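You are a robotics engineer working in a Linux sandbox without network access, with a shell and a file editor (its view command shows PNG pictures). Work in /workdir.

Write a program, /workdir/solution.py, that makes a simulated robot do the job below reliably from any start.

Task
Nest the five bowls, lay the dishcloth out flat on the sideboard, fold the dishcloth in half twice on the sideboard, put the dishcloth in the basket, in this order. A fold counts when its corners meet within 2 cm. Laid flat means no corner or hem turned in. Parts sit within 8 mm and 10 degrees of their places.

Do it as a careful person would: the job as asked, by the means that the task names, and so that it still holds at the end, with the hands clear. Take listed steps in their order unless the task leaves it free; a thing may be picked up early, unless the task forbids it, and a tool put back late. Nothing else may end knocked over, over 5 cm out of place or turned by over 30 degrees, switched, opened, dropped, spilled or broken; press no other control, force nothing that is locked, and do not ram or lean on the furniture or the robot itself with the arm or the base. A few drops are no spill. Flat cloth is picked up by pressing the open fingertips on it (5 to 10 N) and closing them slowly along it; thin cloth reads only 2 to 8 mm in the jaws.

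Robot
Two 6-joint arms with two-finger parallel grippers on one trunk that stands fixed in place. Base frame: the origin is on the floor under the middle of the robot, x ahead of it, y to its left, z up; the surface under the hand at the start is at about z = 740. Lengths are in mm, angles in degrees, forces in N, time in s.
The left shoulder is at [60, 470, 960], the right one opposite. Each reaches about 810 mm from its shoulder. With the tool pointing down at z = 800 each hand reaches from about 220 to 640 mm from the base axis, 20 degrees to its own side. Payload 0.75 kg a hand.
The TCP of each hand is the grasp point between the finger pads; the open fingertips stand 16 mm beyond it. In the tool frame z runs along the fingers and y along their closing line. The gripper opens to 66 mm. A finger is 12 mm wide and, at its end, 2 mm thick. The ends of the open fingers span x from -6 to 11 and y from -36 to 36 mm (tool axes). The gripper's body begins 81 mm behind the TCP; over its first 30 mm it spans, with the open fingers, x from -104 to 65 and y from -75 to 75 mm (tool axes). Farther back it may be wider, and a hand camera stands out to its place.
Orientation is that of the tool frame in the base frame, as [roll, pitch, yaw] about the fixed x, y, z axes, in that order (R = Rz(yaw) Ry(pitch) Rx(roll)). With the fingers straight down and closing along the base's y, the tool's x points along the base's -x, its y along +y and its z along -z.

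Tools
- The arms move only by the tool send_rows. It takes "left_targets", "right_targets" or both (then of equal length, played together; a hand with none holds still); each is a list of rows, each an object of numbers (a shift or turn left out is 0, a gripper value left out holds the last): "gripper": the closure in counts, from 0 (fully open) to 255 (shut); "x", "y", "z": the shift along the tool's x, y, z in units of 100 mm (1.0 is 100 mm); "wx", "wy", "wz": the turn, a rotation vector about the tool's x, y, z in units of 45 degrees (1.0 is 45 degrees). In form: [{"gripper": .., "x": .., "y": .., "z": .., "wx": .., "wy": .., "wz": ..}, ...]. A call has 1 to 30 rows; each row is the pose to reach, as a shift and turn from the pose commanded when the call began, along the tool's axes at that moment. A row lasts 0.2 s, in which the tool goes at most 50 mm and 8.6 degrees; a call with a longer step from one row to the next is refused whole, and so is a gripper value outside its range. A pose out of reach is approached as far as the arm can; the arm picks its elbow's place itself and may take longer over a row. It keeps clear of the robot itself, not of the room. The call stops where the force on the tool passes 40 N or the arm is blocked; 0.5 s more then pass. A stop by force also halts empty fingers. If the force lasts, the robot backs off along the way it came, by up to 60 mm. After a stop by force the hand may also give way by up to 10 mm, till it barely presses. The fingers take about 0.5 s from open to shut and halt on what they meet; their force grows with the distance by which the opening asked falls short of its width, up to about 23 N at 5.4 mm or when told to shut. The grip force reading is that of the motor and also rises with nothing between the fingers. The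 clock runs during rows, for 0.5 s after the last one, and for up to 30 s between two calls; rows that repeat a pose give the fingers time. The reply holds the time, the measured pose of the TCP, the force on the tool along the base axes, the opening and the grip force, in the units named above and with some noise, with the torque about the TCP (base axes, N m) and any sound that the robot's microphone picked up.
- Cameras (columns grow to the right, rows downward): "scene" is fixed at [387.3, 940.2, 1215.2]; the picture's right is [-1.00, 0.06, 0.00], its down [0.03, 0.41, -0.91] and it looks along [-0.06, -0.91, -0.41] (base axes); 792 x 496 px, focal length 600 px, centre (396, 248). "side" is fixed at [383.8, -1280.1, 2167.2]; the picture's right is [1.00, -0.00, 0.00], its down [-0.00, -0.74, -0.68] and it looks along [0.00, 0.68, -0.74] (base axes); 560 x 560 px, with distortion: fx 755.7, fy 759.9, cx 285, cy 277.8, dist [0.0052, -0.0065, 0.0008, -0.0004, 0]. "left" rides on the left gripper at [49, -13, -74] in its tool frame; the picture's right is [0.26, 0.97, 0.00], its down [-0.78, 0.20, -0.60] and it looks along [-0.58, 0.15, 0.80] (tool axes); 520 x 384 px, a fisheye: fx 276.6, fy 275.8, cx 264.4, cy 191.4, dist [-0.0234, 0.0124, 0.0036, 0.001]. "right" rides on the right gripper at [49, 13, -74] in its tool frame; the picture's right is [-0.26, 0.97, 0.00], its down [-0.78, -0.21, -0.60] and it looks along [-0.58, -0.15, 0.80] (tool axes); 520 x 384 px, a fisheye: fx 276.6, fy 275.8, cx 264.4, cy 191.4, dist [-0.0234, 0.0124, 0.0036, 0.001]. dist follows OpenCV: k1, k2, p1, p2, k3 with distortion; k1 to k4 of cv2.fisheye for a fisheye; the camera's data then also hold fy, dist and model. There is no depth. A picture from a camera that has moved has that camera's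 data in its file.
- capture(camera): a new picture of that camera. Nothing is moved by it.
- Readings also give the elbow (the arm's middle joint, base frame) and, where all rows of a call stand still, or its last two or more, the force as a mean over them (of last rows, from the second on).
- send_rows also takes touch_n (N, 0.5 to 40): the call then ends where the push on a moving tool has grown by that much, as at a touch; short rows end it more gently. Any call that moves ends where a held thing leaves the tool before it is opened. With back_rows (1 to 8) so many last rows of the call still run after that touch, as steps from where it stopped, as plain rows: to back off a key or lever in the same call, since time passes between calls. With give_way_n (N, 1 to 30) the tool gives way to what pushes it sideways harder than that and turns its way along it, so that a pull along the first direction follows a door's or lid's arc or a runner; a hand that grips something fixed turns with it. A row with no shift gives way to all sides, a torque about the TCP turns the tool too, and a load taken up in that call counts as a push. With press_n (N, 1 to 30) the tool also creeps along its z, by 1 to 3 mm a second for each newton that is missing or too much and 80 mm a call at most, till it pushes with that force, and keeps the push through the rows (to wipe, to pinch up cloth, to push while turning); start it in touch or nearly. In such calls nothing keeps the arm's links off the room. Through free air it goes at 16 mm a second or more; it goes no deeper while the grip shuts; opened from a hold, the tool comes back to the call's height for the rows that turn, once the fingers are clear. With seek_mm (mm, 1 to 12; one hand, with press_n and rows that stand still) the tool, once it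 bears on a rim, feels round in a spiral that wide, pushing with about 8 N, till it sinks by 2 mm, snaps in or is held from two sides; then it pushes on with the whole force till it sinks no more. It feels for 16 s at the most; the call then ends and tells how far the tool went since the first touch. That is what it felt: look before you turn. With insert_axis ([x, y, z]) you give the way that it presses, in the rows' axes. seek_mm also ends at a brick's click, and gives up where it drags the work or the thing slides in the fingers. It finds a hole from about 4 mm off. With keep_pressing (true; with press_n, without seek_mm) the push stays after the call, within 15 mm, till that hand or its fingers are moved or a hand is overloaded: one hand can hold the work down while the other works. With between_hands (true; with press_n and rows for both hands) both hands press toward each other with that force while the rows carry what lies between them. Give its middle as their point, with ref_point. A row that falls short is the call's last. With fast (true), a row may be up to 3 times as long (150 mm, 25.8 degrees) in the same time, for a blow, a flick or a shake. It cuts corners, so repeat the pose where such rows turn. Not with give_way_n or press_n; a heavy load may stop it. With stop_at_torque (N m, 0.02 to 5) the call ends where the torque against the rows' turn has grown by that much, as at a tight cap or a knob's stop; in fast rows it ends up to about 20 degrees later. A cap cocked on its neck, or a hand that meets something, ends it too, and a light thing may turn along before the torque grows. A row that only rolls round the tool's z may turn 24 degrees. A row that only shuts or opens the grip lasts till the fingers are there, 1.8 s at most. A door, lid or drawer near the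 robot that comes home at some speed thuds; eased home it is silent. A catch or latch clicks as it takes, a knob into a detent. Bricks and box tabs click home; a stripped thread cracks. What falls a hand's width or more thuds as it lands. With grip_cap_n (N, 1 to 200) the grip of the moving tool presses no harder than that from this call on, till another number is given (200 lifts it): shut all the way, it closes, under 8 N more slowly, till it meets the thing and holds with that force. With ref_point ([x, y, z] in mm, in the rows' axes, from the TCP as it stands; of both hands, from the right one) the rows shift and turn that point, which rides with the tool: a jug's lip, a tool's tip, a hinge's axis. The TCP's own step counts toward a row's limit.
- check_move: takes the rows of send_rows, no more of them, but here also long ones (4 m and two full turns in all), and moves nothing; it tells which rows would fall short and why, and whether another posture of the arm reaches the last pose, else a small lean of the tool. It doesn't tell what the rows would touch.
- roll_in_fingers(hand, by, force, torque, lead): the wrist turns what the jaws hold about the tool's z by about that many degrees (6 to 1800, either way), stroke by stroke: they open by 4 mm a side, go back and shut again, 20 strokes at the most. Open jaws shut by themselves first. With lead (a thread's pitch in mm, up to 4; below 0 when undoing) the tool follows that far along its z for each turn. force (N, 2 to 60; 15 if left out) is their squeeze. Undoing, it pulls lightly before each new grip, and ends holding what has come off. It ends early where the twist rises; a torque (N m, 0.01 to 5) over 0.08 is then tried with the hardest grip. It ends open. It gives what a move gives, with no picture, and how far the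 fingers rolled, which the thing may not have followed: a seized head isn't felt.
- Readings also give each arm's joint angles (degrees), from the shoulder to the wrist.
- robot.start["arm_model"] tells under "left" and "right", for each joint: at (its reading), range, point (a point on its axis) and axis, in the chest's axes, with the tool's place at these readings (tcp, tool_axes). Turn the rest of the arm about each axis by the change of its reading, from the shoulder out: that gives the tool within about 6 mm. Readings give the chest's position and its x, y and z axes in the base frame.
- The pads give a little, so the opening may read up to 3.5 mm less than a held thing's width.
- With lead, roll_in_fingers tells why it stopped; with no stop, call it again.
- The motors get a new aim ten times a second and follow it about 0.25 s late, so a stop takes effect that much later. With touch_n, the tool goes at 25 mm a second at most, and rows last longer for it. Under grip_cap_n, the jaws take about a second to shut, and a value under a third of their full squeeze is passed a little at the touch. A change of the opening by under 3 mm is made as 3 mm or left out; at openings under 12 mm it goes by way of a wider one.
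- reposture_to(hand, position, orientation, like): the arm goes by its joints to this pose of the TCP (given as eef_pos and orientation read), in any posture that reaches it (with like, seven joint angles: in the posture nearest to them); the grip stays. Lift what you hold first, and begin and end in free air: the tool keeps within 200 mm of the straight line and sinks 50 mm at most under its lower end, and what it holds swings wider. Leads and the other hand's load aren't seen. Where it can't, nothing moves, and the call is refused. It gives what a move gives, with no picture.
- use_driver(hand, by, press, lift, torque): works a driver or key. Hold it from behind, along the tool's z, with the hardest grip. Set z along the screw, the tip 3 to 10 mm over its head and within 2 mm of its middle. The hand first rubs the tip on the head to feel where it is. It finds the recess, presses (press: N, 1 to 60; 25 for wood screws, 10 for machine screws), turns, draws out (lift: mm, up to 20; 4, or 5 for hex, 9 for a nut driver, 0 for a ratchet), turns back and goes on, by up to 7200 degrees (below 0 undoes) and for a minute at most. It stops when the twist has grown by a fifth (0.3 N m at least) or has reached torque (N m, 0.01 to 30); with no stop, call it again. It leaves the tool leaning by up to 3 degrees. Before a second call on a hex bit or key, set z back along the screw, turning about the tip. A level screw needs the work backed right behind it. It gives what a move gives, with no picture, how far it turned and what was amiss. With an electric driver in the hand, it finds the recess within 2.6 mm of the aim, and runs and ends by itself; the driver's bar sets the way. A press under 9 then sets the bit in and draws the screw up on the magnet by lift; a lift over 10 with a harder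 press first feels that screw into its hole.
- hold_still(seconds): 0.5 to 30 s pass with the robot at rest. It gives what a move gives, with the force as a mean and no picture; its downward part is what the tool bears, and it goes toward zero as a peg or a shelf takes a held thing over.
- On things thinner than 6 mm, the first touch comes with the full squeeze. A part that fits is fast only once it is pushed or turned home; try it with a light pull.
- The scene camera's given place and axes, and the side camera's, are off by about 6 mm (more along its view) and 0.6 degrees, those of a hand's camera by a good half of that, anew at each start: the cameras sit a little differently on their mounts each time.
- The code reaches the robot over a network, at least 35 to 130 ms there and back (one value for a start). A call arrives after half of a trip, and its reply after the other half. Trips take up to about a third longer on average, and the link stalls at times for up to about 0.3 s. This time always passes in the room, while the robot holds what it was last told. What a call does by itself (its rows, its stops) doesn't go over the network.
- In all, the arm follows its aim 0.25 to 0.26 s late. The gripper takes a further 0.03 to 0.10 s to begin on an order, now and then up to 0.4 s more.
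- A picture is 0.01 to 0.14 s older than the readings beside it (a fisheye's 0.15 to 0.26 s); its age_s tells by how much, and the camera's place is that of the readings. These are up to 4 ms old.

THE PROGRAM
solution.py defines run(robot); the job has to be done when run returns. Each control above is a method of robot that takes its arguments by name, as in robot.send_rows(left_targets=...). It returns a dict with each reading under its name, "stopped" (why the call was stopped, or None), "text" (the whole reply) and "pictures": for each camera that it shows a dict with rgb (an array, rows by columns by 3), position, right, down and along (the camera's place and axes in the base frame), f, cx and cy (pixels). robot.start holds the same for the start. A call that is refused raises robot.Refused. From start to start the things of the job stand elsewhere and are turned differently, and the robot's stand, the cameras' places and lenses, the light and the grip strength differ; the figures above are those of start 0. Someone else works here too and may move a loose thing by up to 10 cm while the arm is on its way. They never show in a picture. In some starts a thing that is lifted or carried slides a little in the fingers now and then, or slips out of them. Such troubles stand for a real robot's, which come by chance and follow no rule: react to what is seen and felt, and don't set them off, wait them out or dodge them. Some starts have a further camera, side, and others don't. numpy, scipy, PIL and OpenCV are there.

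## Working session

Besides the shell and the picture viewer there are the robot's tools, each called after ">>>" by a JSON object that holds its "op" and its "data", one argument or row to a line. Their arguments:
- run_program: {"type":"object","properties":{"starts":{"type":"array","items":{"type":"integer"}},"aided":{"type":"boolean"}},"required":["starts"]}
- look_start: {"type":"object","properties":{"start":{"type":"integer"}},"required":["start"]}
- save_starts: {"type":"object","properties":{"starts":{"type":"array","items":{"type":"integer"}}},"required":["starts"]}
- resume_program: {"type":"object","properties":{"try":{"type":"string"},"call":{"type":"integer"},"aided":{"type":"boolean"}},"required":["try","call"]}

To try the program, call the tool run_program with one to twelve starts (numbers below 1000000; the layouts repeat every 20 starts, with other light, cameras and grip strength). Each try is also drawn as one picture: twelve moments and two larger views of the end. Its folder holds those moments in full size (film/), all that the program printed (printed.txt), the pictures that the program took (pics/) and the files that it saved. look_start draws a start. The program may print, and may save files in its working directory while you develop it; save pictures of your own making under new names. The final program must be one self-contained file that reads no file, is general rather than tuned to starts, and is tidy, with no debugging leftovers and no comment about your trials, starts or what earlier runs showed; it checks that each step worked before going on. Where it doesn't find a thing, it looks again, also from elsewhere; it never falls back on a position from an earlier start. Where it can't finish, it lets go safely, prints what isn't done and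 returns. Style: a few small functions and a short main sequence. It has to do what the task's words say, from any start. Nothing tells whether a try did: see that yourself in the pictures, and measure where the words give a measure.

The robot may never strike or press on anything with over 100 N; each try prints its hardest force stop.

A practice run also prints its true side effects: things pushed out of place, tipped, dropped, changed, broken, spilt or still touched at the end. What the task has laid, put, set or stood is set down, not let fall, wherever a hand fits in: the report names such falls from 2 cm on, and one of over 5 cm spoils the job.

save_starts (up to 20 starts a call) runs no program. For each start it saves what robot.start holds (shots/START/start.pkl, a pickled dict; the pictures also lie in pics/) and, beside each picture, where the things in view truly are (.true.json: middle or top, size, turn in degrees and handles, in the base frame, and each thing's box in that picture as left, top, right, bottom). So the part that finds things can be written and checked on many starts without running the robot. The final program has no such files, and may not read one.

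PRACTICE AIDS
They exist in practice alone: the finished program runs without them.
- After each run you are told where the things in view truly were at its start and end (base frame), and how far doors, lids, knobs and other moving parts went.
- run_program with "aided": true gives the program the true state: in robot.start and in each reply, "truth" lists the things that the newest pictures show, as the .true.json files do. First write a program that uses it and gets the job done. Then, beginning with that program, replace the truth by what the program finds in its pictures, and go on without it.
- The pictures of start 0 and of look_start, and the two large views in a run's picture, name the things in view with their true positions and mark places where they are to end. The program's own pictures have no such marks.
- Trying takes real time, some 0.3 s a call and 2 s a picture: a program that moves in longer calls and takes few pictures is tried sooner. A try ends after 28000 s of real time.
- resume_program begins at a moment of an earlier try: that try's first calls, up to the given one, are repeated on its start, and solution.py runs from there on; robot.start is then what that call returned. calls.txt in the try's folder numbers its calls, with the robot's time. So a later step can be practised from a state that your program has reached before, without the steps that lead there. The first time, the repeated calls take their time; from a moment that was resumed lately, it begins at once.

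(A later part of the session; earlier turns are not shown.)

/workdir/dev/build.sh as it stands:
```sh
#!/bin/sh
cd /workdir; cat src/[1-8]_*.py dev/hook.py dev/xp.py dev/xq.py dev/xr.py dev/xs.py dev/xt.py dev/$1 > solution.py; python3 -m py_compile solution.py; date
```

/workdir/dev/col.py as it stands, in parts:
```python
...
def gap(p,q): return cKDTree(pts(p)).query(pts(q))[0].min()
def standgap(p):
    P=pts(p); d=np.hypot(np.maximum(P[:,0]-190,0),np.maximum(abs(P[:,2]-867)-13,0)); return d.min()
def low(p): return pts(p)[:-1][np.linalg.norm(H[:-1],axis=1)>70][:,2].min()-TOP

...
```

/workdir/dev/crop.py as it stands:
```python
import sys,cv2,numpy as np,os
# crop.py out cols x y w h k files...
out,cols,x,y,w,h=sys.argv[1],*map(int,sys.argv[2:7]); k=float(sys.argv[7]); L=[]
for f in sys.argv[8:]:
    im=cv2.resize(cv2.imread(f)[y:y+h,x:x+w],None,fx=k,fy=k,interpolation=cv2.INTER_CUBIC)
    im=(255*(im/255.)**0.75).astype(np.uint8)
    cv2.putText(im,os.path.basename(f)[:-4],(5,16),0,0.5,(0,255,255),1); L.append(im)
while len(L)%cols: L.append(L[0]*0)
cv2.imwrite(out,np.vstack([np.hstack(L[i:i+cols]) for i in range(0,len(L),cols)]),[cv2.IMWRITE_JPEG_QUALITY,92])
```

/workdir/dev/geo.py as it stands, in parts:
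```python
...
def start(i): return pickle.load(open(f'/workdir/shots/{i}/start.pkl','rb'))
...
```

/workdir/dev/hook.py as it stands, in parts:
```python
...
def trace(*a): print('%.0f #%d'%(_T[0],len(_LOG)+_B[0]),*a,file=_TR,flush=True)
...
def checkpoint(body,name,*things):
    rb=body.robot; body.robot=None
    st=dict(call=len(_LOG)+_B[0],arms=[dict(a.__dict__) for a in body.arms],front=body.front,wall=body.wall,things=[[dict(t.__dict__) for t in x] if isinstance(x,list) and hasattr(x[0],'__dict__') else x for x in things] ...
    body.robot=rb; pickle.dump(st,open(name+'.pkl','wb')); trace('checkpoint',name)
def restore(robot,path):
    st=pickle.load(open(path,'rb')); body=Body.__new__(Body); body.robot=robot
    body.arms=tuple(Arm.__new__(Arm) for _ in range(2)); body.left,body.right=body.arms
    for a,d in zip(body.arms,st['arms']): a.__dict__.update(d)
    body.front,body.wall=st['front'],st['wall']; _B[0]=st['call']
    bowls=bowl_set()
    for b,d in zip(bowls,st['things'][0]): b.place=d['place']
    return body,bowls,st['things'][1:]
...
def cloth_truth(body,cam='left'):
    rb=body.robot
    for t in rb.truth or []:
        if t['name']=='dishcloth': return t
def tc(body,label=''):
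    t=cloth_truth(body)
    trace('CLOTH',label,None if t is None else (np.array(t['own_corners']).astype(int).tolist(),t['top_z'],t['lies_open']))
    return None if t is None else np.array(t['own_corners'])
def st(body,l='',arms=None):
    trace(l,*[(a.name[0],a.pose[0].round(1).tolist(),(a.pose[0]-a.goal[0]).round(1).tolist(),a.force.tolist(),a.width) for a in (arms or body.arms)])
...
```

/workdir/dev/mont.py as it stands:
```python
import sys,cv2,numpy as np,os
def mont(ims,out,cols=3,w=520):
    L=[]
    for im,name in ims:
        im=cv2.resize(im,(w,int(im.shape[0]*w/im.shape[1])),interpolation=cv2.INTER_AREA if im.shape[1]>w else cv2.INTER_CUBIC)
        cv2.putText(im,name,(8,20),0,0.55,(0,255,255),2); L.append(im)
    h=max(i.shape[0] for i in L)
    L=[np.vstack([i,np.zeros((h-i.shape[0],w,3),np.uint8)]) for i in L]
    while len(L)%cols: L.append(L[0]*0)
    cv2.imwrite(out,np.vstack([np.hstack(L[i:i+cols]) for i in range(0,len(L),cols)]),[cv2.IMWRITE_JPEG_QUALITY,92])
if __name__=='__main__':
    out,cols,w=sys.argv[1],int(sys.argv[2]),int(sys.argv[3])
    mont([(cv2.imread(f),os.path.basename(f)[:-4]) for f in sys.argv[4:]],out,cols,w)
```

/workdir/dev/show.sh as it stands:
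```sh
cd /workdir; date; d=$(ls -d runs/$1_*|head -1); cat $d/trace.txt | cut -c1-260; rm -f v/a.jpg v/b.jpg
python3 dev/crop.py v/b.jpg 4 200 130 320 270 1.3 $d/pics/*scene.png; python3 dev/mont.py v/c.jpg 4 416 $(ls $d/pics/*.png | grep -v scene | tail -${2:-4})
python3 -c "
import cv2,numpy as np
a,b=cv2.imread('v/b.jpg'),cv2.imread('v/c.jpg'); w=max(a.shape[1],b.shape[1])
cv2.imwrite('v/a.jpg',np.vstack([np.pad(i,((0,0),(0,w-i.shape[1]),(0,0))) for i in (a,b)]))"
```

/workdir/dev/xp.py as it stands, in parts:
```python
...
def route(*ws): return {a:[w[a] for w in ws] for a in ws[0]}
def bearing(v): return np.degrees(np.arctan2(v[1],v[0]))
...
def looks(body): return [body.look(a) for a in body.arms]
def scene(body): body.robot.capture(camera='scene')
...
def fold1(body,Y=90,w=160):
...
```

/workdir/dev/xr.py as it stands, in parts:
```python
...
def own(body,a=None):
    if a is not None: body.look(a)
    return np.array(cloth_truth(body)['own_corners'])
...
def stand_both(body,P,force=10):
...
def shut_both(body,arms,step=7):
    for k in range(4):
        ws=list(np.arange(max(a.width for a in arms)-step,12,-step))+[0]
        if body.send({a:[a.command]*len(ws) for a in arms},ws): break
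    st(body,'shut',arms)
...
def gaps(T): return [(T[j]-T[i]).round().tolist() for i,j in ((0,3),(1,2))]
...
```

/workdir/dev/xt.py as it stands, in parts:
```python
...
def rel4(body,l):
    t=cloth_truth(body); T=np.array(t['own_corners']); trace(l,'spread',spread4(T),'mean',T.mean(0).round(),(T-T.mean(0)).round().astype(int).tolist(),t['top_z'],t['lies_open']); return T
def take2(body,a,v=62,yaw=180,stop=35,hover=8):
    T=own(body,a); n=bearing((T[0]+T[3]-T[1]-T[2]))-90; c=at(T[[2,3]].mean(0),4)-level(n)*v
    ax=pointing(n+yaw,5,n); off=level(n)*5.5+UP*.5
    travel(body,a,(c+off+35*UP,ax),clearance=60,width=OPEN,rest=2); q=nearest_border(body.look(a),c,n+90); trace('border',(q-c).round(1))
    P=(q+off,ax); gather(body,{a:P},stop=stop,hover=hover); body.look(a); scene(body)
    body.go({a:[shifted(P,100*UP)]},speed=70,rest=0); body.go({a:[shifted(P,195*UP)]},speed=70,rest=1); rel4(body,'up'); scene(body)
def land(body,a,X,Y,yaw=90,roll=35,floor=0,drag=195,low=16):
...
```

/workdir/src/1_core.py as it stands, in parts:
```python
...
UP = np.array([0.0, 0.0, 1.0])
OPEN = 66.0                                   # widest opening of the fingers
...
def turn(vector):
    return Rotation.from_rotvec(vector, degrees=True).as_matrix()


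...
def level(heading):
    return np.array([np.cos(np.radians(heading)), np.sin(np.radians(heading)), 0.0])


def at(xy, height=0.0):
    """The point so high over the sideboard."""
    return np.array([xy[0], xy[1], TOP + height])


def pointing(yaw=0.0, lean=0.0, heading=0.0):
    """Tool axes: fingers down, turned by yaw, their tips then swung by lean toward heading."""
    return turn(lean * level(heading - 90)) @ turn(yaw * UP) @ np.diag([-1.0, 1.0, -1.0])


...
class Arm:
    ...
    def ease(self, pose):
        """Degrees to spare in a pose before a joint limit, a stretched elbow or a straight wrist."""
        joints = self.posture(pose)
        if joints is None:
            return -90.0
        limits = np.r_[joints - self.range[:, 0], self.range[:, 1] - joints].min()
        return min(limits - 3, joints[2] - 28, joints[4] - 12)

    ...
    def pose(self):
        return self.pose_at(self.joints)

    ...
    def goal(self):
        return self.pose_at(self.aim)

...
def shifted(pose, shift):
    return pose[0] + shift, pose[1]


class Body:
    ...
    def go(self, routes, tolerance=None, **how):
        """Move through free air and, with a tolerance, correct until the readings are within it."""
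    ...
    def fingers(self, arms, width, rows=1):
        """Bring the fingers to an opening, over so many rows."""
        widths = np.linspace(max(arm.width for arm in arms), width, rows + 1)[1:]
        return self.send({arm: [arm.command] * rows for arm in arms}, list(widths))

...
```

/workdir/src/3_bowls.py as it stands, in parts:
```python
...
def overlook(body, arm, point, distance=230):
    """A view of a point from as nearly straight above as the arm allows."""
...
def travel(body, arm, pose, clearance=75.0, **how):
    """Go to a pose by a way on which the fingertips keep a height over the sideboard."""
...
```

View /workdir/v/a.jpg

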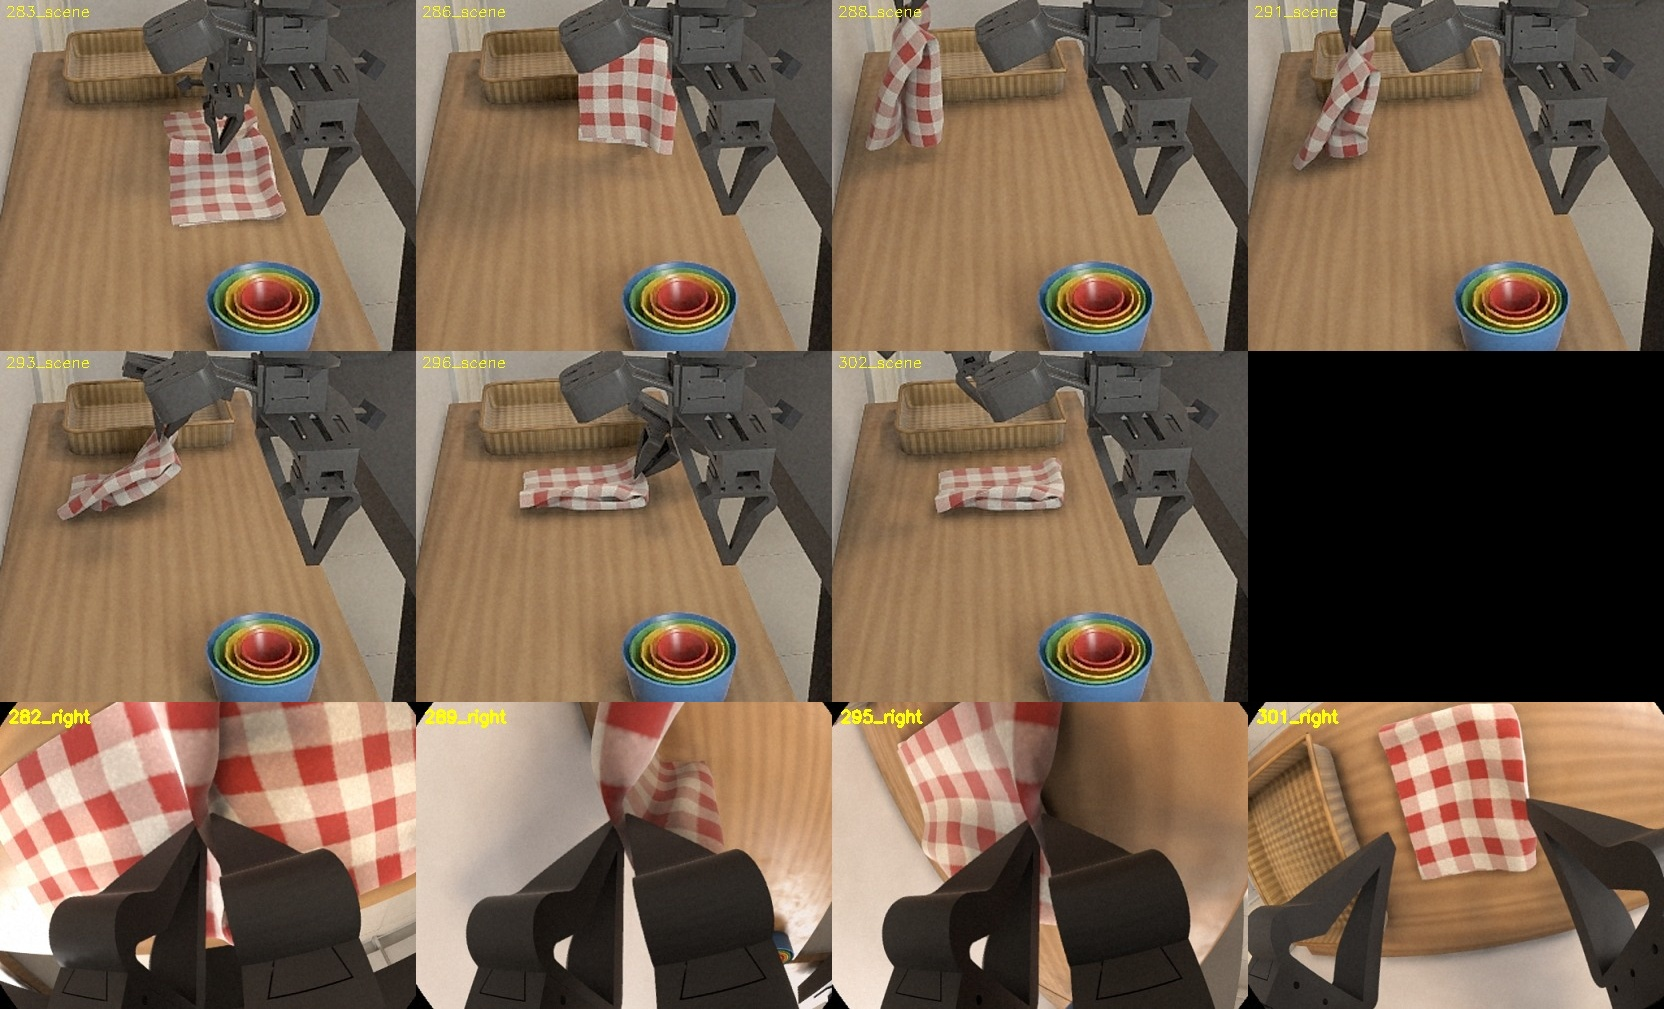

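View /workdir/start0/pics/000_side.png

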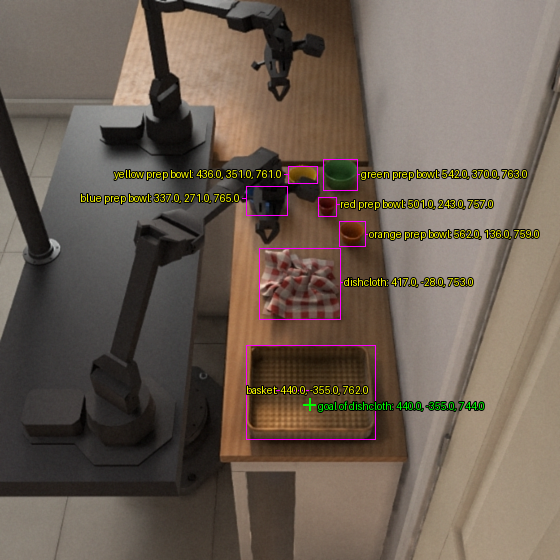

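```bash
cd /workdir && cat >> dev/xt.py <<'E'
def land3(body,a,X,Y,yaw=90,roll=10,low=16,x0=222,h0=95):
    def way(x,h,roll=0): return at((x,Y),h),pointing(yaw,roll,180)
    travel(body,a,way(x0+10,195),speed=90,rest=6); rel4(body,'hang'); scene(body)
    body.go({a:[way(x0,150),way(x0,h0)]},speed=60,rest=3); rel4(body,'down'); scene(body)
    body.go({a:[way(x0+45,55,roll),way(x0+75,30,roll)]},speed=50,rest=1); rel4(body,'edge'); scene(body)
    body.go({a:[way(X-70,low+4,roll)]},speed=50,rest=0); rel4(body,'mid'); scene(body)
    body.go({a:[way(X,low,roll)]},speed=50,rest=2); rel4(body,'low'); st(body,'low',[a]); scene(body)
    body.fingers([a],24)
    body.go({a:[shifted(a.goal,-60*a.goal[1][:,2])]},speed=60,rest=2); body.fingers([a],OPEN)
    rel4(body,'released'); overlook(body,a,at((X-70,Y)),240); scene(body); trace(cloth_truth(body)['corners'])
E
cat > dev/m32.py <<'E'
def main(robot):
    body,BOWLS,_=restore(robot,'/workdir/runs/058_start18/up.pkl')
    L,R=body.arms; travel(body,L,(at((300,480),250),pointing(0)))
    land3(body,R,460,-110)
    checkpoint(body,'fold2',BOWLS)
E
sh dev/build.sh m32.py
```

```text
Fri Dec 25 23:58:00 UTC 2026
```

>>> {"op": "resume_program", "data": {
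  "try": "058_start18",
  "call": 245,
  "aided": true
}}

```text
start 18: the program ran to its end; ended at 386 s after 17 calls; force stops 0; side effects: none; picture: runs/062_start18/film.png
truly, at the start (base frame, mm): blue prep bowl middle [361.0, 168.0, 765.0], turned -100.0 degrees; green prep bowl middle [542.0, 362.0, 763.0], turned -95.0 degrees; yellow prep bowl middle [396.0, 384.0, 761.0], turned -90.0 degrees; orange prep bowl middle [585.0, 124.0, 759.0], turned -90.0 degrees; red prep bowl middle [557.0, 233.0, 757.0], turned -62.0 degrees; dishcloth middle [417.0, -27.0, 753.0], its own corners [[337.0, 77.0, 741.0], [332.0, -116.0, 741.0], [520.0, -131.0, 751.0], [513.0, 61.0, 741.0]], 40% lying open; sideboard top [448.0, -30.0, 740.0], turned 90.0 degrees; cloth basket top [440.0, -355.0, 744.0], turned -90.0 degrees; basket middle [440.0, -355.0, 762.0], turned -90.0 degrees
truly, at the end (base frame, mm): blue prep bowl middle [361.0, 317.0, 765.0], turned -99.0 degrees; green prep bowl middle [361.0, 319.0, 767.0], turned -89.0 degrees; yellow prep bowl middle [359.0, 320.0, 769.0], turned -88.0 degrees; orange prep bowl middle [357.0, 318.0, 771.0], turned -164.0 degrees; red prep bowl middle [358.0, 317.0, 773.0], turned -56.0 degrees; dishcloth middle [389.0, -109.0, 747.0], its own corners [[303.0, -179.0, 744.0], [301.0, -159.0, 744.0], [315.0, -184.0, 744.0], [306.0, -170.0, 741.0]], 26% lying open; sideboard top [448.0, -30.0, 740.0], turned 90.0 degrees; cloth basket top [440.0, -357.0, 744.0], turned -90.0 degrees; basket middle [440.0, -357.0, 762.0], turned -90.0 degrees
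```

```bash
cd /workdir && sh dev/show.sh 062 1
```

```text
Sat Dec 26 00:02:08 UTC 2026
365 #247 hang spread 33.9 mean [ 220. -168.  772.] [[2, -6, -6], [5, 8, -4], [-19, 0, 10], [13, -2, 0]] 952.0 0.08
368 #249 down spread 32.9 mean [ 209. -166.  673.] [[2, -10, -5], [6, 6, -5], [-20, 2, 10], [11, 2, -1]] 852.0 0.08
371 #251 edge spread 30.7 mean [ 233. -175.  653.] [[3, -8, -4], [2, 13, -5], [-14, -6, 13], [10, 0, -3]] 799.0 0.13
374 #253 mid spread 28.2 mean [ 238. -171.  743.] [[-4, -5, 0], [-5, 14, 0], [8, -11, 1], [0, 3, -2]] 798.0 0.24
376 #255 low spread 28.7 mean [ 306. -173.  743.] [[-4, -6, 0], [-6, 14, 1], [8, -11, 1], [0, 3, -2]] 797.0 0.24
376 #255 low ('r', [458.6, -108.1, 759.2], [-1.4, 1.9, 3.2], [-10.0, -7.1, 5.5], 3.2)
381 #259 released spread 28.7 mean [ 306. -173.  743.] [[-3, -6, 1], [-5, 14, 1], [9, -11, 1], [0, 3, -2]] 794.0 0.26
385 #262 [[304.0, -39.0, 747.0], [303.0, -179.0, 744.0], [485.0, -181.0, 744.0], [445.0, -41.0, 750.0]]
385 #262 checkpoint fold2
```

View /workdir/v/a.jpg

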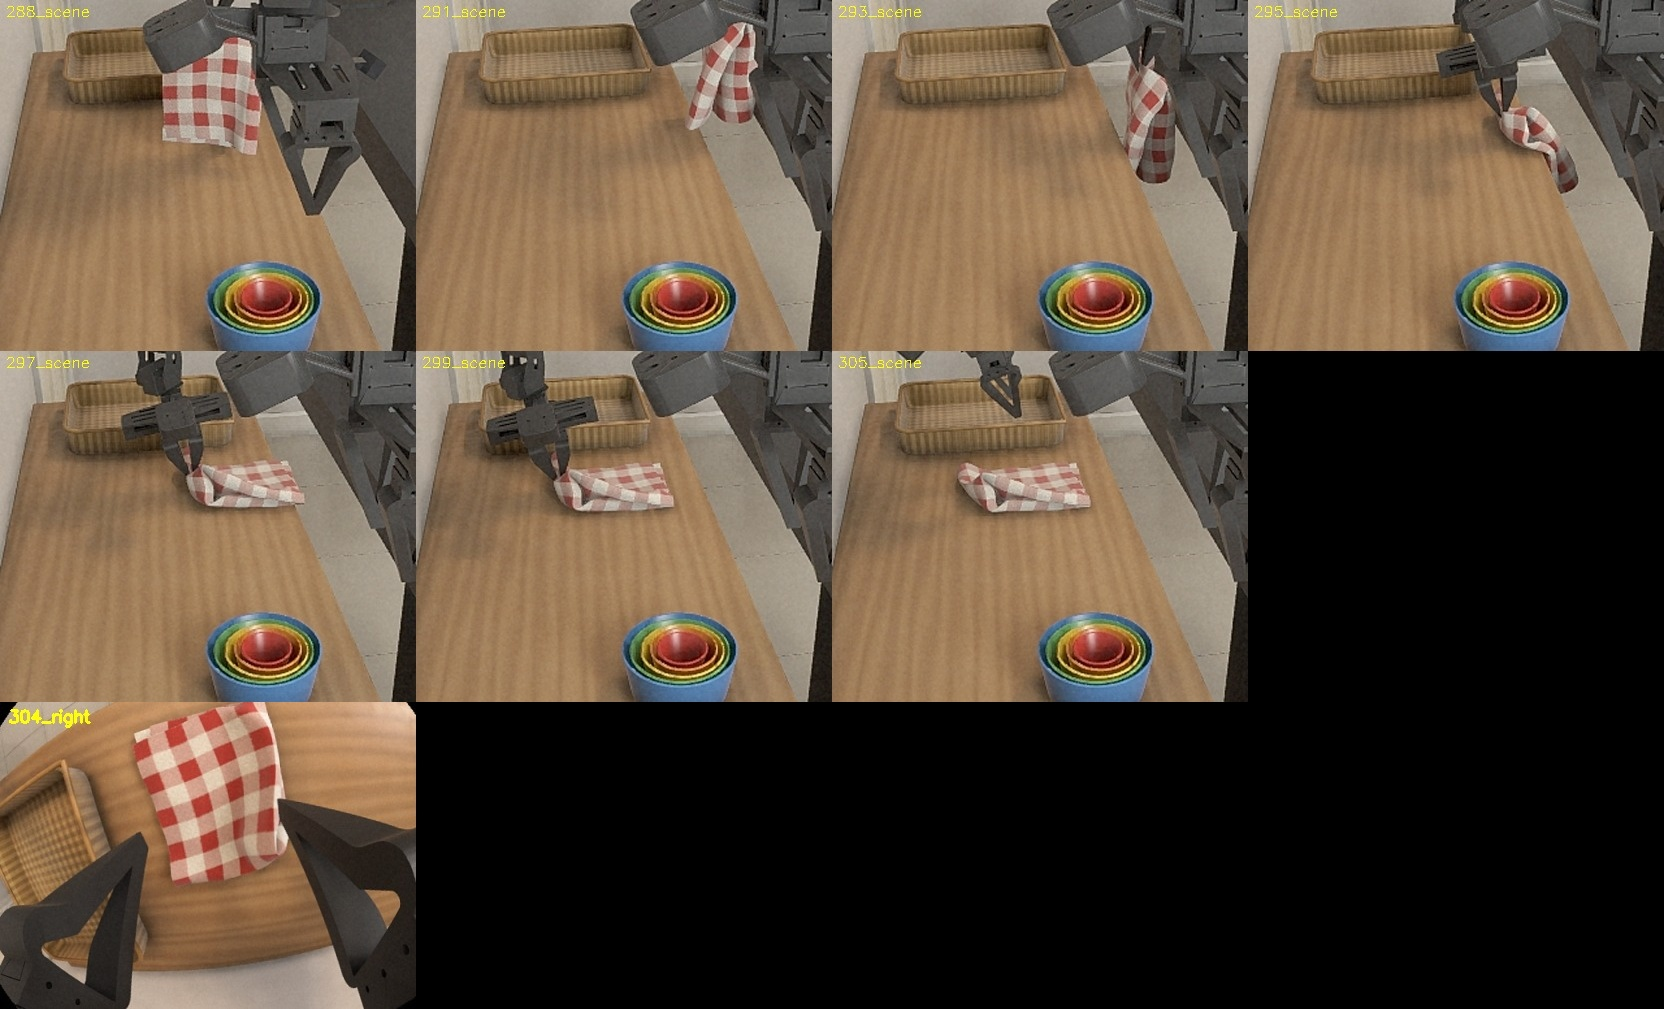

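```bash
cd /workdir; ls runs/061_start18/pics | tr '\n' ' '; python3 dev/crop.py v/b.jpg 2 300 200 220 180 3.6 runs/061_start18/pics/294_scene.png $(ls runs/043_start18/pics/*scene.png | sed -n 4p); python3 dev/mont.py v/c.jpg 3 528 $(ls runs/061_start18/pics/*.png | grep -v scene | head -3); python3 -c "
import cv2,numpy as np
a,b=cv2.imread('v/b.jpg'),cv2.imread('v/c.jpg'); w=max(a.shape[1],b.shape[1])
cv2.imwrite('v/a.jpg',np.vstack([np.pad(i,((0,0),(0,w-i.shape[1]),(0,0))) for i in (a,b)]))"
```

```text
270_right.json 270_right.png 271_right.json 271_right.png 273_right.json 273_right.png 293_right.json 293_right.png 294_scene.json 294_scene.png 295_right.json 295_right.png 297_right.json 297_right.png 305_right.json 305_right.png 306_scene.json 306_scene.png 309_scene.json 309_scene.png 311_scene.json 311_scene.png 313_scene.json 313_scene.png 315_scene.json 315_scene.png 317_scene.json 317_scene.png 319_scene.json 319_scene.png 324_right.json 324_right.png 325_scene.json 325_scene.png 
```

View /workdir/v/a.jpg

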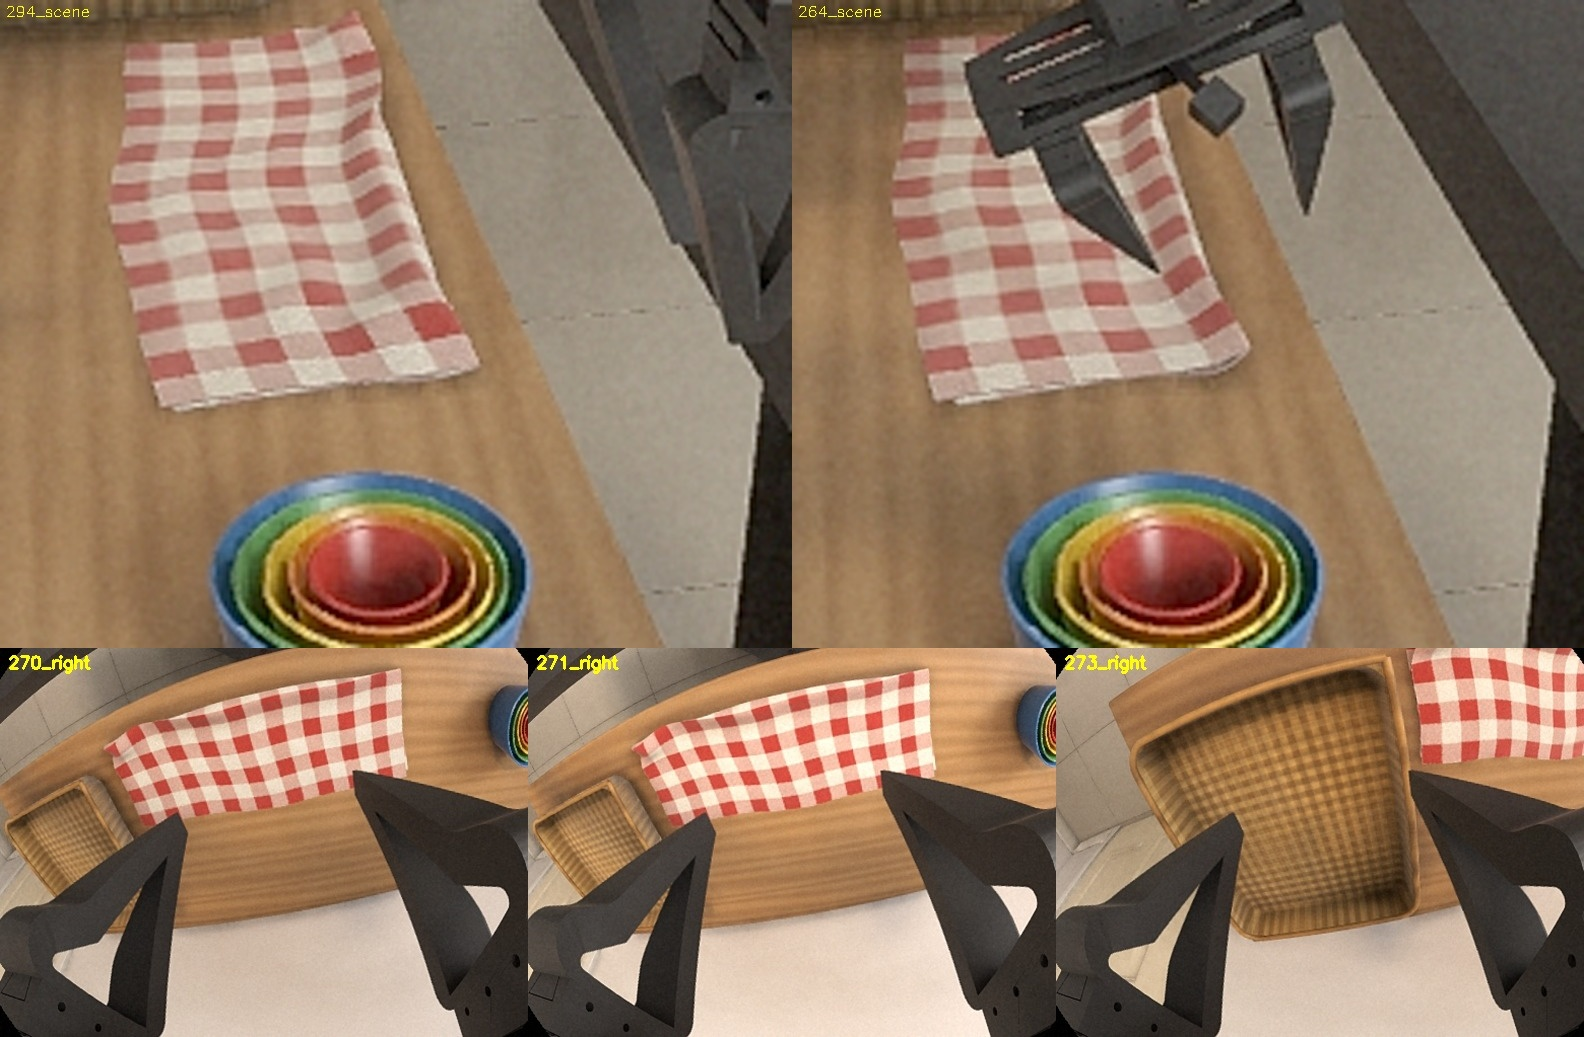

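```bash
cd /workdir; cat dev/col.py; cat dev/load.py; python3 -c "
import pickle,numpy as np
s=pickle.load(open('shots/0/start.pkl','rb')); m=s['arm_model']['left']
for k in m: print(k,np.round(m[k],2).tolist() if not isinstance(m[k],str) else m[k])"
```

```text
from load import *
import pickle, itertools
from scipy.spatial import cKDTree
def restore_arms(path='/workdir/runs/020_start18/moved.pkl'):
    st=pickle.load(open(path,'rb')); arms=[Arm.__new__(Arm) for _ in range(2)]
    for a,d in zip(arms,st['arms']): a.__dict__.update(d); a.offset=a.offset*0
    return arms
def box(x,y,z,s=12):
    g=[np.linspace(a,b,max(2,int(abs(b-a)/s)+1)) for a,b in (x,y,z)]
    P=np.array(list(itertools.product(*g))); on=sum(((P[:,i]==g[i][0])|(P[:,i]==g[i][-1])) for i in range(3))>0
    return P[on]
def handpts(w=4):
    P=[box((-37,37),(-75,75),(-65,-105)),box((-106,-37),(-24,24),(-92,-140)),box((37,67),(-28,28),(-60,-100))]
    P.append(np.array([(40*np.cos(t),40*np.sin(t),z) for t in np.arange(0,6.28,.35) for z in range(-105,-230,-12)]))
    for z in range(16,-60,-8):
        k=(16-z)/70; P.append(box((-2-15*k,10+20*k),(-w/2-2-28*k,w/2+2+28*k),(z,z-.1)))
    return np.vstack(P)-TIP
H=handpts()
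def pts(pose,w=None): return pose[0]+(H if w is None else handpts(w)-0)@pose[1].T
def gap(p,q): return cKDTree(pts(p)).query(pts(q))[0].min()
def standgap(p):
    P=pts(p); d=np.hypot(np.maximum(P[:,0]-190,0),np.maximum(abs(P[:,2]-867)-13,0)); return d.min()
def low(p): return pts(p)[:-1][np.linalg.norm(H[:-1],axis=1)>70][:,2].min()-TOP

body=Body.__new__(Body); body.arms=tuple(restore_arms()); body.left,body.right=body.arms; body.front,body.wall=250.7,642.6
import glob,pickle,json,sys,time
for f in sorted(glob.glob('/workdir/src/[1-8]_*.py')): exec(compile(open(f).read(),f,'exec'))
np.set_printoptions(linewidth=200,suppress=True)
from geo import truth,start
from mont import mont
def trace(*a): print(*a)
class Fake:
    def __init__(s,st): s.start=st
at [27.09, -2.24, 0.0, 86.24, 0.04, 96.62, 27.03]
range [[-175.0, 175.0], [-104.0, 70.0], [0.0, 0.0], [2.0, 178.0], [-175.0, 175.0], [-105.0, 126.0], [-175.0, 175.0]]
point [[60.0, 470.0, -48.1], [60.0, 470.0, 0.0], [60.0, 470.0, 0.0], [102.6, 448.2, 302.1], [279.6, 357.6, 323.0], [368.2, 312.3, 333.5], [367.1, 312.8, 228.7]]
axis [[0.0, 0.0, -1.0], [0.46, 0.89, 0.0], [0.0, 0.0, 0.0], [0.46, 0.89, 0.0], [-0.89, 0.45, -0.1], [0.46, 0.89, -0.0], [0.01, -0.0, 1.0]]Traceback (most recent call last):
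  File "<string>", line 4, in <module>
    for k in m: print(k,np.round(m[k],2).tolist() if not isinstance(m[k],str) else m[k])
                        ~~~~~~~~^^^^^^^^
    return _wrapfunc(a, 'round', decimals=decimals, out=out)
    return _wrapit(obj, method, *args, **kwds)
    result = getattr(arr, method)(*args, **kwds)
numpy._core._exceptions._UFuncOutputCastingError: Cannot cast ufunc 'multiply' output from dtype('float64') to dtype('bool') with casting rule 'same_kind'
```

```bash
cd /workdir/dev && cat > e3.py <<'E'
from col import *
L,R=body.arms
print('fold1 landing: dir, X, roll, lean -> ease L,R, stand gap, low')
for d,Xs in ((1,(420,440,465)),(-1,(360,380,400))):
  for X in Xs:
    for roll in (40,50):
      out=[]
      for lean in (5,20,30):
        P={a:(at((X,40+a.side*160),8),turn([0,d*roll,0])@pointing(-90*a.side,lean,-90*a.side)) for a in (L,R)}
        out.append((lean,[round(a.ease(P[a])) for a in (L,R)],round(standgap(P[L])),round(low(P[L])),round(P[L][1][0,2],2)))
      print(d,X,roll,out)
print('fold2 pinch: strip centre, ridge heading n (L at +n)')
for n in (0,20,35,50):
  for c in ((370,30),(390,30),(390,60),(370,0),(420,30)):
    best=None
    for ll in range(0,40,5):
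      for lr in range(0,40,5):
        for fl in (0,180):
          for fr in (0,180):
            P={L:(at(c,5)+level(n)*50,pointing(n+fl,-ll,n)),R:(at(c,5)-level(n)*50,pointing(n+fr,lr,n))}
            if ll+lr>60 or ll+lr<25 or fl!=180 and fr!=0 and 0: continue
            e=min(a.ease(P[a]) for a in (L,R))
            if e<8 or standgap(P[R])<12: continue
            g=gap(P[L],P[R]); s=min(g,25)+min(e,20)-0.1*(ll+lr)
            if best is None or s>best[0]: best=(round(s),ll,lr,fl,fr,round(e),round(g),round(standgap(P[R])))
    print(n,c,best)
E
timeout 550 python3 e3.py
```

```text
fold1 landing: dir, X, roll, lean -> ease L,R, stand gap, low
1 420 40 [(5, [5, -10], 223, 19, np.float64(-0.64)), (20, [10, 3], 214, 9, np.float64(-0.6)), (30, [12, 7], 208, 1, np.float64(-0.56))]
1 420 50 [(5, [-5, -90], 241, 1, np.float64(-0.76)), (20, [2, -8], 231, -8, np.float64(-0.72)), (30, [5, -1], 223, -15, np.float64(-0.66))]
1 440 40 [(5, [0, -90], 243, 19, np.float64(-0.64)), (20, [7, -2], 234, 9, np.float64(-0.6)), (30, [9, 3], 227, 1, np.float64(-0.56))]
1 440 50 [(5, [-90, -90], 261, 1, np.float64(-0.76)), (20, [-3, -90], 251, -8, np.float64(-0.72)), (30, [2, -6], 243, -15, np.float64(-0.66))]
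1 465 40 [(5, [-10, -90], 268, 19, np.float64(-0.64)), (20, [1, -90], 259, 9, np.float64(-0.6)), (30, [4, -3], 252, 1, np.float64(-0.56))]
1 465 50 [(5, [-90, -90], 286, 1, np.float64(-0.76)), (20, [-12, -90], 276, -8, np.float64(-0.72)), (30, [-4, -90], 268, -15, np.float64(-0.66))]
-1 360 40 [(5, [19, 21], 8, 19, np.float64(0.64)), (20, [-44, 14], 7, 9, np.float64(0.6)), (30, [-52, -44], 7, 1, np.float64(0.56))]
-1 360 50 [(5, [31, 29], 0, 1, np.float64(0.76)), (20, [23, 28], 0, -8, np.float64(0.72)), (30, [-67, 16], 0, -15, np.float64(0.66))]
-1 380 40 [(5, [17, 20], 22, 19, np.float64(0.64)), (20, [-42, 12], 21, 9, np.float64(0.6)), (30, [-50, -42], 23, 1, np.float64(0.56))]
-1 380 50 [(5, [30, 28], 0, 1, np.float64(0.76)), (20, [20, 26], 0, -8, np.float64(0.72)), (30, [-65, 13], 0, -15, np.float64(0.66))]
-1 400 40 [(5, [16, 19], 37, 19, np.float64(0.64)), (20, [-40, 10], 37, 9, np.float64(0.6)), (30, [-48, -39], 43, 1, np.float64(0.56))]
-1 400 50 [(5, [28, 27], 0, 1, np.float64(0.76)), (20, [18, 25], 8, -8, np.float64(0.72)), (30, [-62, -53], 19, -15, np.float64(0.66))]
fold2 pinch: strip centre, ridge heading n (L at +n)
0 (370, 30) (8, 0, 25, 180, 0, 9, 1, 25)
0 (390, 30) None
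0 (390, 60) (28, 0, 30, 0, 0, 8, 23, 26)
0 (370, 0) None
0 (420, 30) None
20 (370, 30) (32, 0, 30, 0, 0, 12, 23, 16)
20 (390, 30) (30, 0, 35, 0, 0, 8, 34, 18)
20 (390, 60) (35, 0, 35, 0, 0, 14, 34, 18)
20 (370, 0) None
20 (420, 30) None
35 (370, 30) (33, 5, 30, 0, 0, 11, 27, 31)
35 (390, 30) (33, 5, 30, 0, 0, 11, 27, 48)
35 (390, 60) (37, 5, 30, 0, 0, 15, 27, 48)
35 (370, 0) (24, 5, 25, 0, 0, 9, 18, 32)
35 (420, 30) None
50 (370, 30) (37, 25, 20, 0, 0, 16, 26, 44)
50 (390, 30) (34, 25, 20, 0, 0, 13, 26, 64)
50 (390, 60) (37, 25, 20, 0, 0, 17, 26, 64)
50 (370, 0) (33, 25, 20, 0, 0, 13, 26, 44)
50 (420, 30) (30, 20, 25, 0, 0, 9, 30, 89)
```

```bash
cd /workdir && cat > dev/xu.py <<'E'
def fold1g(body,Y=-40,X=375,skew=-11,roll=38,pull=1.5):
    L,R=arms=body.arms
    T=own(body,R); P={}
    for a,i,j in ((R,1,2),(L,0,3)):
        b=bearing(T[j]-T[i]); yaw=b-90*a.side
        P[a]=at((T[i]+T[j])/2,2.8)+level(yaw)*19,pointing(yaw+skew,8,yaw+skew)
        travel(body,a,shifted(P[a],40*UP),clearance=60,width=41)
    stand_both(body,P); shut_both(body,arms); trace(gaps(tc(body,'shut')))
    w=np.linalg.norm(P[L][0]-P[R][0])/2+pull; c=(P[L][0]+P[R][0])/2
    def both(x,h,roll=0,y=Y,lean=8): return {a:(at((x,y+a.side*w),h),turn([0,-roll,0])@pointing(-90*a.side,lean,-90*a.side)) for a in arms}
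    body.go(route(both(c[0],150,0,c[1])),speed=70,rest=0)
    body.go(route(both(X+150,145,10)),speed=70,rest=6); trace(gaps(tc(body,'hang'))); st(body,'hang'); scene(body)
    body.go(route(both(X+145,130,12),both(X+115,110,15),both(X+62,68,25),both(X+18,24,roll),both(X,9,roll)),speed=60,rest=2); trace(gaps(tc(body,'low'))); st(body); scene(body)
    body.fingers(arms,16)
    body.go({a:[shifted(a.goal,-45*a.goal[1][:,2])] for a in arms},speed=60,rest=0)
    body.go(route(both(X,70)),speed=90,width=40); looks(body); scene(body)
    trace(gaps(tc(body,'released')),cloth_truth(body)['corners'])
def dabs(body,spots,n,width=40,force=7):
    P={a:(at(p,4),pointing(n,0,n)) for a,p in spots.items()}
    body.go({a:[shifted(P[a],40*UP)] for a in P},width=width,rest=0)
    body.go({a:[shifted(P[a],4*UP)] for a in P},speed=60,rest=0); body.go({a:[P[a]] for a in P},press=force,rest=1); z=[(a.pose[0]-P[a][0]).round(1).tolist() for a in P]
    body.go({a:[shifted(P[a],40*UP)] for a in P},speed=90,rest=0); return z
def flatten(body,x,Y):
    L,R=arms=body.arms
    trace(dabs(body,{a:(x,Y+a.side*150) for a in arms},0))
    body.go({R:[(at((x,Y-220),90),pointing(0))]}); trace([dabs(body,{L:(x,Y+y)},0) for y in (70,)])
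    body.go({L:[(at((x,Y+330),150),pointing(0))]}); trace([dabs(body,{R:(x,Y+y)},0) for y in (-70,0)])
    overlook(body,R,at((x+60,Y)),260); scene(body); trace(gaps(tc(body,'flat')),cloth_truth(body)['corners'])
E
sed -i 's#dev/xt.py#dev/xt.py dev/xu.py#' dev/build.sh
cat > dev/m33.py <<'E'
def main(robot):
    body,BOWLS,_=restore(robot,'/workdir/runs/036_start18/flat.pkl')
    fold1g(body,-30,375); checkpoint(body,'fold1',BOWLS)
    flatten(body,366,-30)
    checkpoint(body,'strip',BOWLS)
E
sh dev/build.sh m33.py
```

```text
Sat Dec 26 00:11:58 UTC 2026
```

>>> {"op": "resume_program", "data": {
  "try": "036_start18",
  "call": 199,
  "aided": true
}}

```text
start 18: the program ran to its end; ended at 358 s after 44 calls; force stops 0; side effects: none; picture: runs/063_start18/film.png
truly, at the start (base frame, mm): blue prep bowl middle [361.0, 168.0, 765.0], turned -100.0 degrees; green prep bowl middle [542.0, 362.0, 763.0], turned -95.0 degrees; yellow prep bowl middle [396.0, 384.0, 761.0], turned -90.0 degrees; orange prep bowl middle [585.0, 124.0, 759.0], turned -90.0 degrees; red prep bowl middle [557.0, 233.0, 757.0], turned -62.0 degrees; dishcloth middle [417.0, -27.0, 753.0], its own corners [[337.0, 77.0, 741.0], [332.0, -116.0, 741.0], [520.0, -131.0, 751.0], [513.0, 61.0, 741.0]], 40% lying open; sideboard top [448.0, -30.0, 740.0], turned 90.0 degrees; cloth basket top [440.0, -355.0, 744.0], turned -90.0 degrees; basket middle [440.0, -355.0, 762.0], turned -90.0 degrees
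truly, at the end (base frame, mm): blue prep bowl middle [361.0, 317.0, 765.0], turned -99.0 degrees; green prep bowl middle [361.0, 319.0, 767.0], turned -89.0 degrees; yellow prep bowl middle [359.0, 320.0, 769.0], turned -88.0 degrees; orange prep bowl middle [357.0, 318.0, 771.0], turned -164.0 degrees; red prep bowl middle [358.0, 317.0, 773.0], turned -56.0 degrees; dishcloth middle [430.0, -34.0, 742.0], its own corners [[495.0, 150.0, 741.0], [493.0, -210.0, 741.0], [493.0, -209.0, 743.0], [489.0, 144.0, 743.0]], 52% lying open; sideboard top [448.0, -30.0, 740.0], turned 90.0 degrees; cloth basket top [440.0, -357.0, 744.0], turned -90.0 degrees; basket middle [440.0, -357.0, 762.0], turned -90.0 degrees
```

```bash
cd /workdir && sh dev/show.sh 063 3
```

```text
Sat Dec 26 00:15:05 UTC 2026
306 #210 stand 0 [([0.7, 0.3, 1.5], [-1.9, -0.8, 16.3], np.float64(-0.08)), ([-1.4, 0.2, 0.5], [-2.3, 2.7, 15.5], np.float64(-0.01))]
313 #211 shut ('l', [417.8, 161.2, 743.4], [-1.0, -0.8, -1.9], [0.2, 1.3, 18.6], 2.9) ('r', [422.1, -157.8, 744.3], [0.5, 0.7, -1.0], [1.6, 1.2, 19.4], 4.2)
313 #211 CLOTH shut ([[302, 180, 744], [307, -180, 741], [540, -176, 741], [528, 183, 741]], 756.0, 0.86)
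313 #211 [[226.0, 3.0, -3.0], [233.0, 4.0, 0.0]]
320 #213 CLOTH hang ([[532, 146, 760], [519, -210, 760], [545, -210, 763], [539, 144, 761]], 894.0, 0.11)
320 #213 [[7.0, -2.0, 1.0], [26.0, 0.0, 3.0]]
320 #213 hang ('l', [522.5, 130.7, 883.7], [-2.5, -1.0, -1.3], [-9.3, 5.2, -1.7], 2.8) ('r', [524.0, -190.1, 883.7], [-1.0, 1.7, -1.3], [-7.0, -3.2, -0.4], 2.2)
325 #215 CLOTH low ([[496, 149, 741], [495, -210, 741], [496, -210, 743], [498, 148, 742]], 760.0, 0.52)
325 #215 [[2.0, -1.0, 1.0], [1.0, 0.0, 2.0]]
325 #215  ('l', [375.5, 129.4, 751.2], [0.5, -2.3, 2.2], [1.8, -0.6, 1.6], 2.8) ('r', [375.1, -191.3, 751.0], [0.1, 0.4, 2.0], [0.6, 0.4, 2.6], 2.2)
330 #222 CLOTH released ([[495, 149, 741], [495, -210, 741], [496, -210, 743], [497, 148, 742]], 757.0, 0.52)
330 #222 [[2.0, -1.0, 1.0], [1.0, 0.0, 2.0]] [[361.0, 140.0, 747.0], [360.0, -211.0, 749.0], [496.0, -210.0, 743.0], [497.0, 148.0, 742.0]]
330 #222 checkpoint fold1
337 #226 [[-0.7, 0.7, -0.9], [-1.1, -1.7, -0.2]]
343 #231 [[[-0.7, 0.1, -0.2]]]
356 #240 [[[-1.1, -1.7, -0.5]], [[-0.7, -1.2, -0.6]]]
358 #243 CLOTH flat ([[495, 150, 741], [493, -210, 741], [493, -209, 743], [489, 144, 743]], 754.0, 0.52)
358 #243 [[-6.0, -6.0, 2.0], [0.0, 1.0, 2.0]] [[359.0, 139.0, 741.0], [356.0, -208.0, 742.0], [493.0, -210.0, 741.0], [495.0, 150.0, 741.0]]
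358 #243 checkpoint strip
```

View /workdir/v/a.jpg

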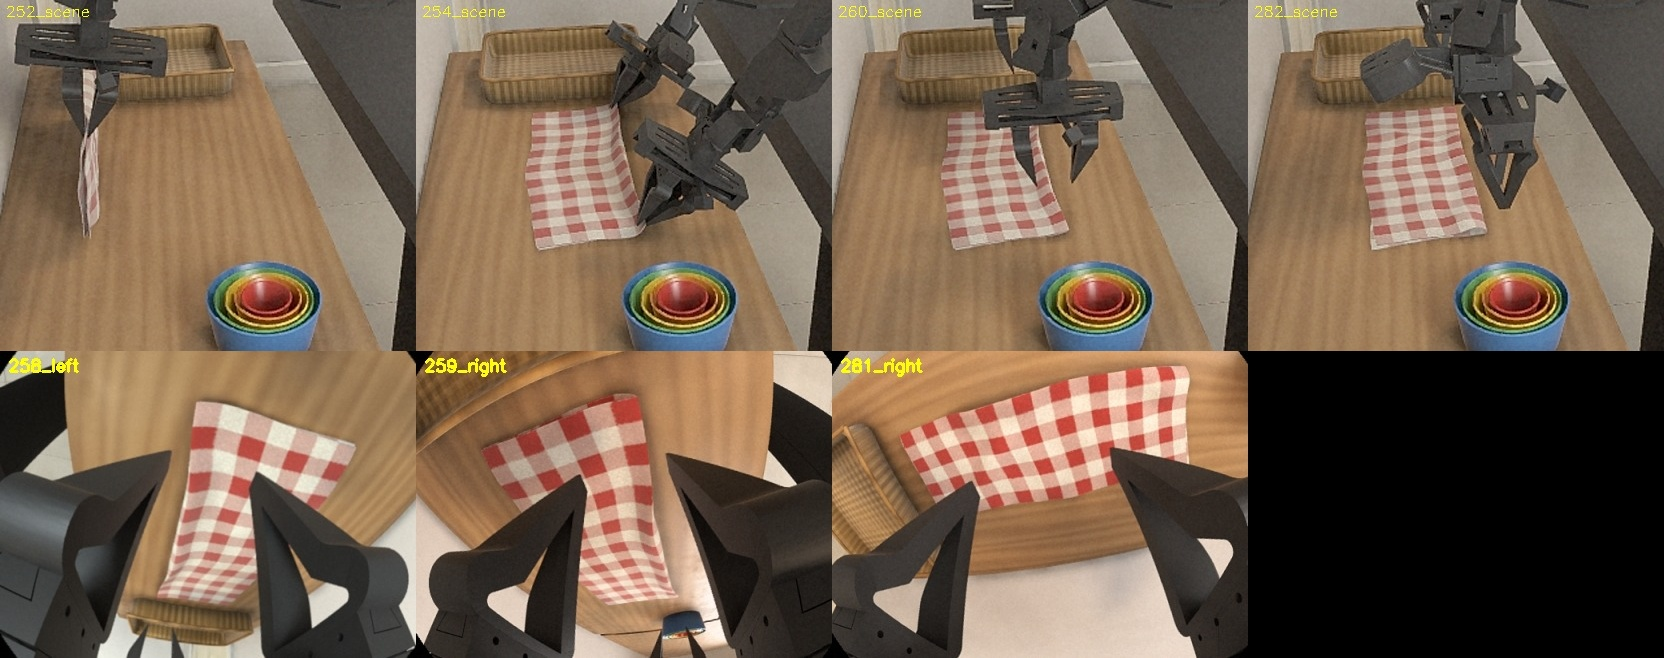

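```bash
cd /workdir; cat > dev/m34.py <<'E'
def main(robot):
    body,BOWLS,_=restore(robot,'/workdir/runs/063_start18/fold1.pkl')
    L,R=body.arms; travel(body,L,(at((300,480),250),pointing(0))); travel(body,R,(at((400,-150),150),pointing(0)))
    take2(body,R,v=66,yaw=180,stop=35,hover=8); checkpoint(body,'up',BOWLS)
    land(body,R,375,-110,roll=40,drag=175,low=14)
    checkpoint(body,'fold2',BOWLS)
E
sh dev/build.sh m34.py
```

```text
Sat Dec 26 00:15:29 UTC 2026
```

>>> {"op": "resume_program", "data": {
  "try": "063_start18",
  "call": 222,
  "aided": true
}}

```text
start 18: the program ran to its end; ended at 387 s after 34 calls; force stops 0; side effects: none; picture: runs/064_start18/film.png
truly, at the start (base frame, mm): blue prep bowl middle [361.0, 168.0, 765.0], turned -100.0 degrees; green prep bowl middle [542.0, 362.0, 763.0], turned -95.0 degrees; yellow prep bowl middle [396.0, 384.0, 761.0], turned -90.0 degrees; orange prep bowl middle [585.0, 124.0, 759.0], turned -90.0 degrees; red prep bowl middle [557.0, 233.0, 757.0], turned -62.0 degrees; dishcloth middle [417.0, -27.0, 753.0], its own corners [[337.0, 77.0, 741.0], [332.0, -116.0, 741.0], [520.0, -131.0, 751.0], [513.0, 61.0, 741.0]], 40% lying open; sideboard top [448.0, -30.0, 740.0], turned 90.0 degrees; cloth basket top [440.0, -355.0, 744.0], turned -90.0 degrees; basket middle [440.0, -355.0, 762.0], turned -90.0 degrees
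truly, at the end (base frame, mm): blue prep bowl middle [361.0, 317.0, 765.0], turned -99.0 degrees; green prep bowl middle [361.0, 319.0, 767.0], turned -89.0 degrees; yellow prep bowl middle [359.0, 320.0, 769.0], turned -88.0 degrees; orange prep bowl middle [357.0, 318.0, 771.0], turned -164.0 degrees; red prep bowl middle [358.0, 317.0, 773.0], turned -56.0 degrees; dishcloth middle [439.0, -101.0, 751.0], its own corners [[535.0, -171.0, 741.0], [516.0, -125.0, 741.0], [479.0, -173.0, 741.0], [526.0, -170.0, 745.0]], 27% lying open; sideboard top [448.0, -30.0, 740.0], turned 90.0 degrees; cloth basket top [440.0, -357.0, 744.0], turned -90.0 degrees; basket middle [440.0, -357.0, 762.0], turned -90.0 degrees
```

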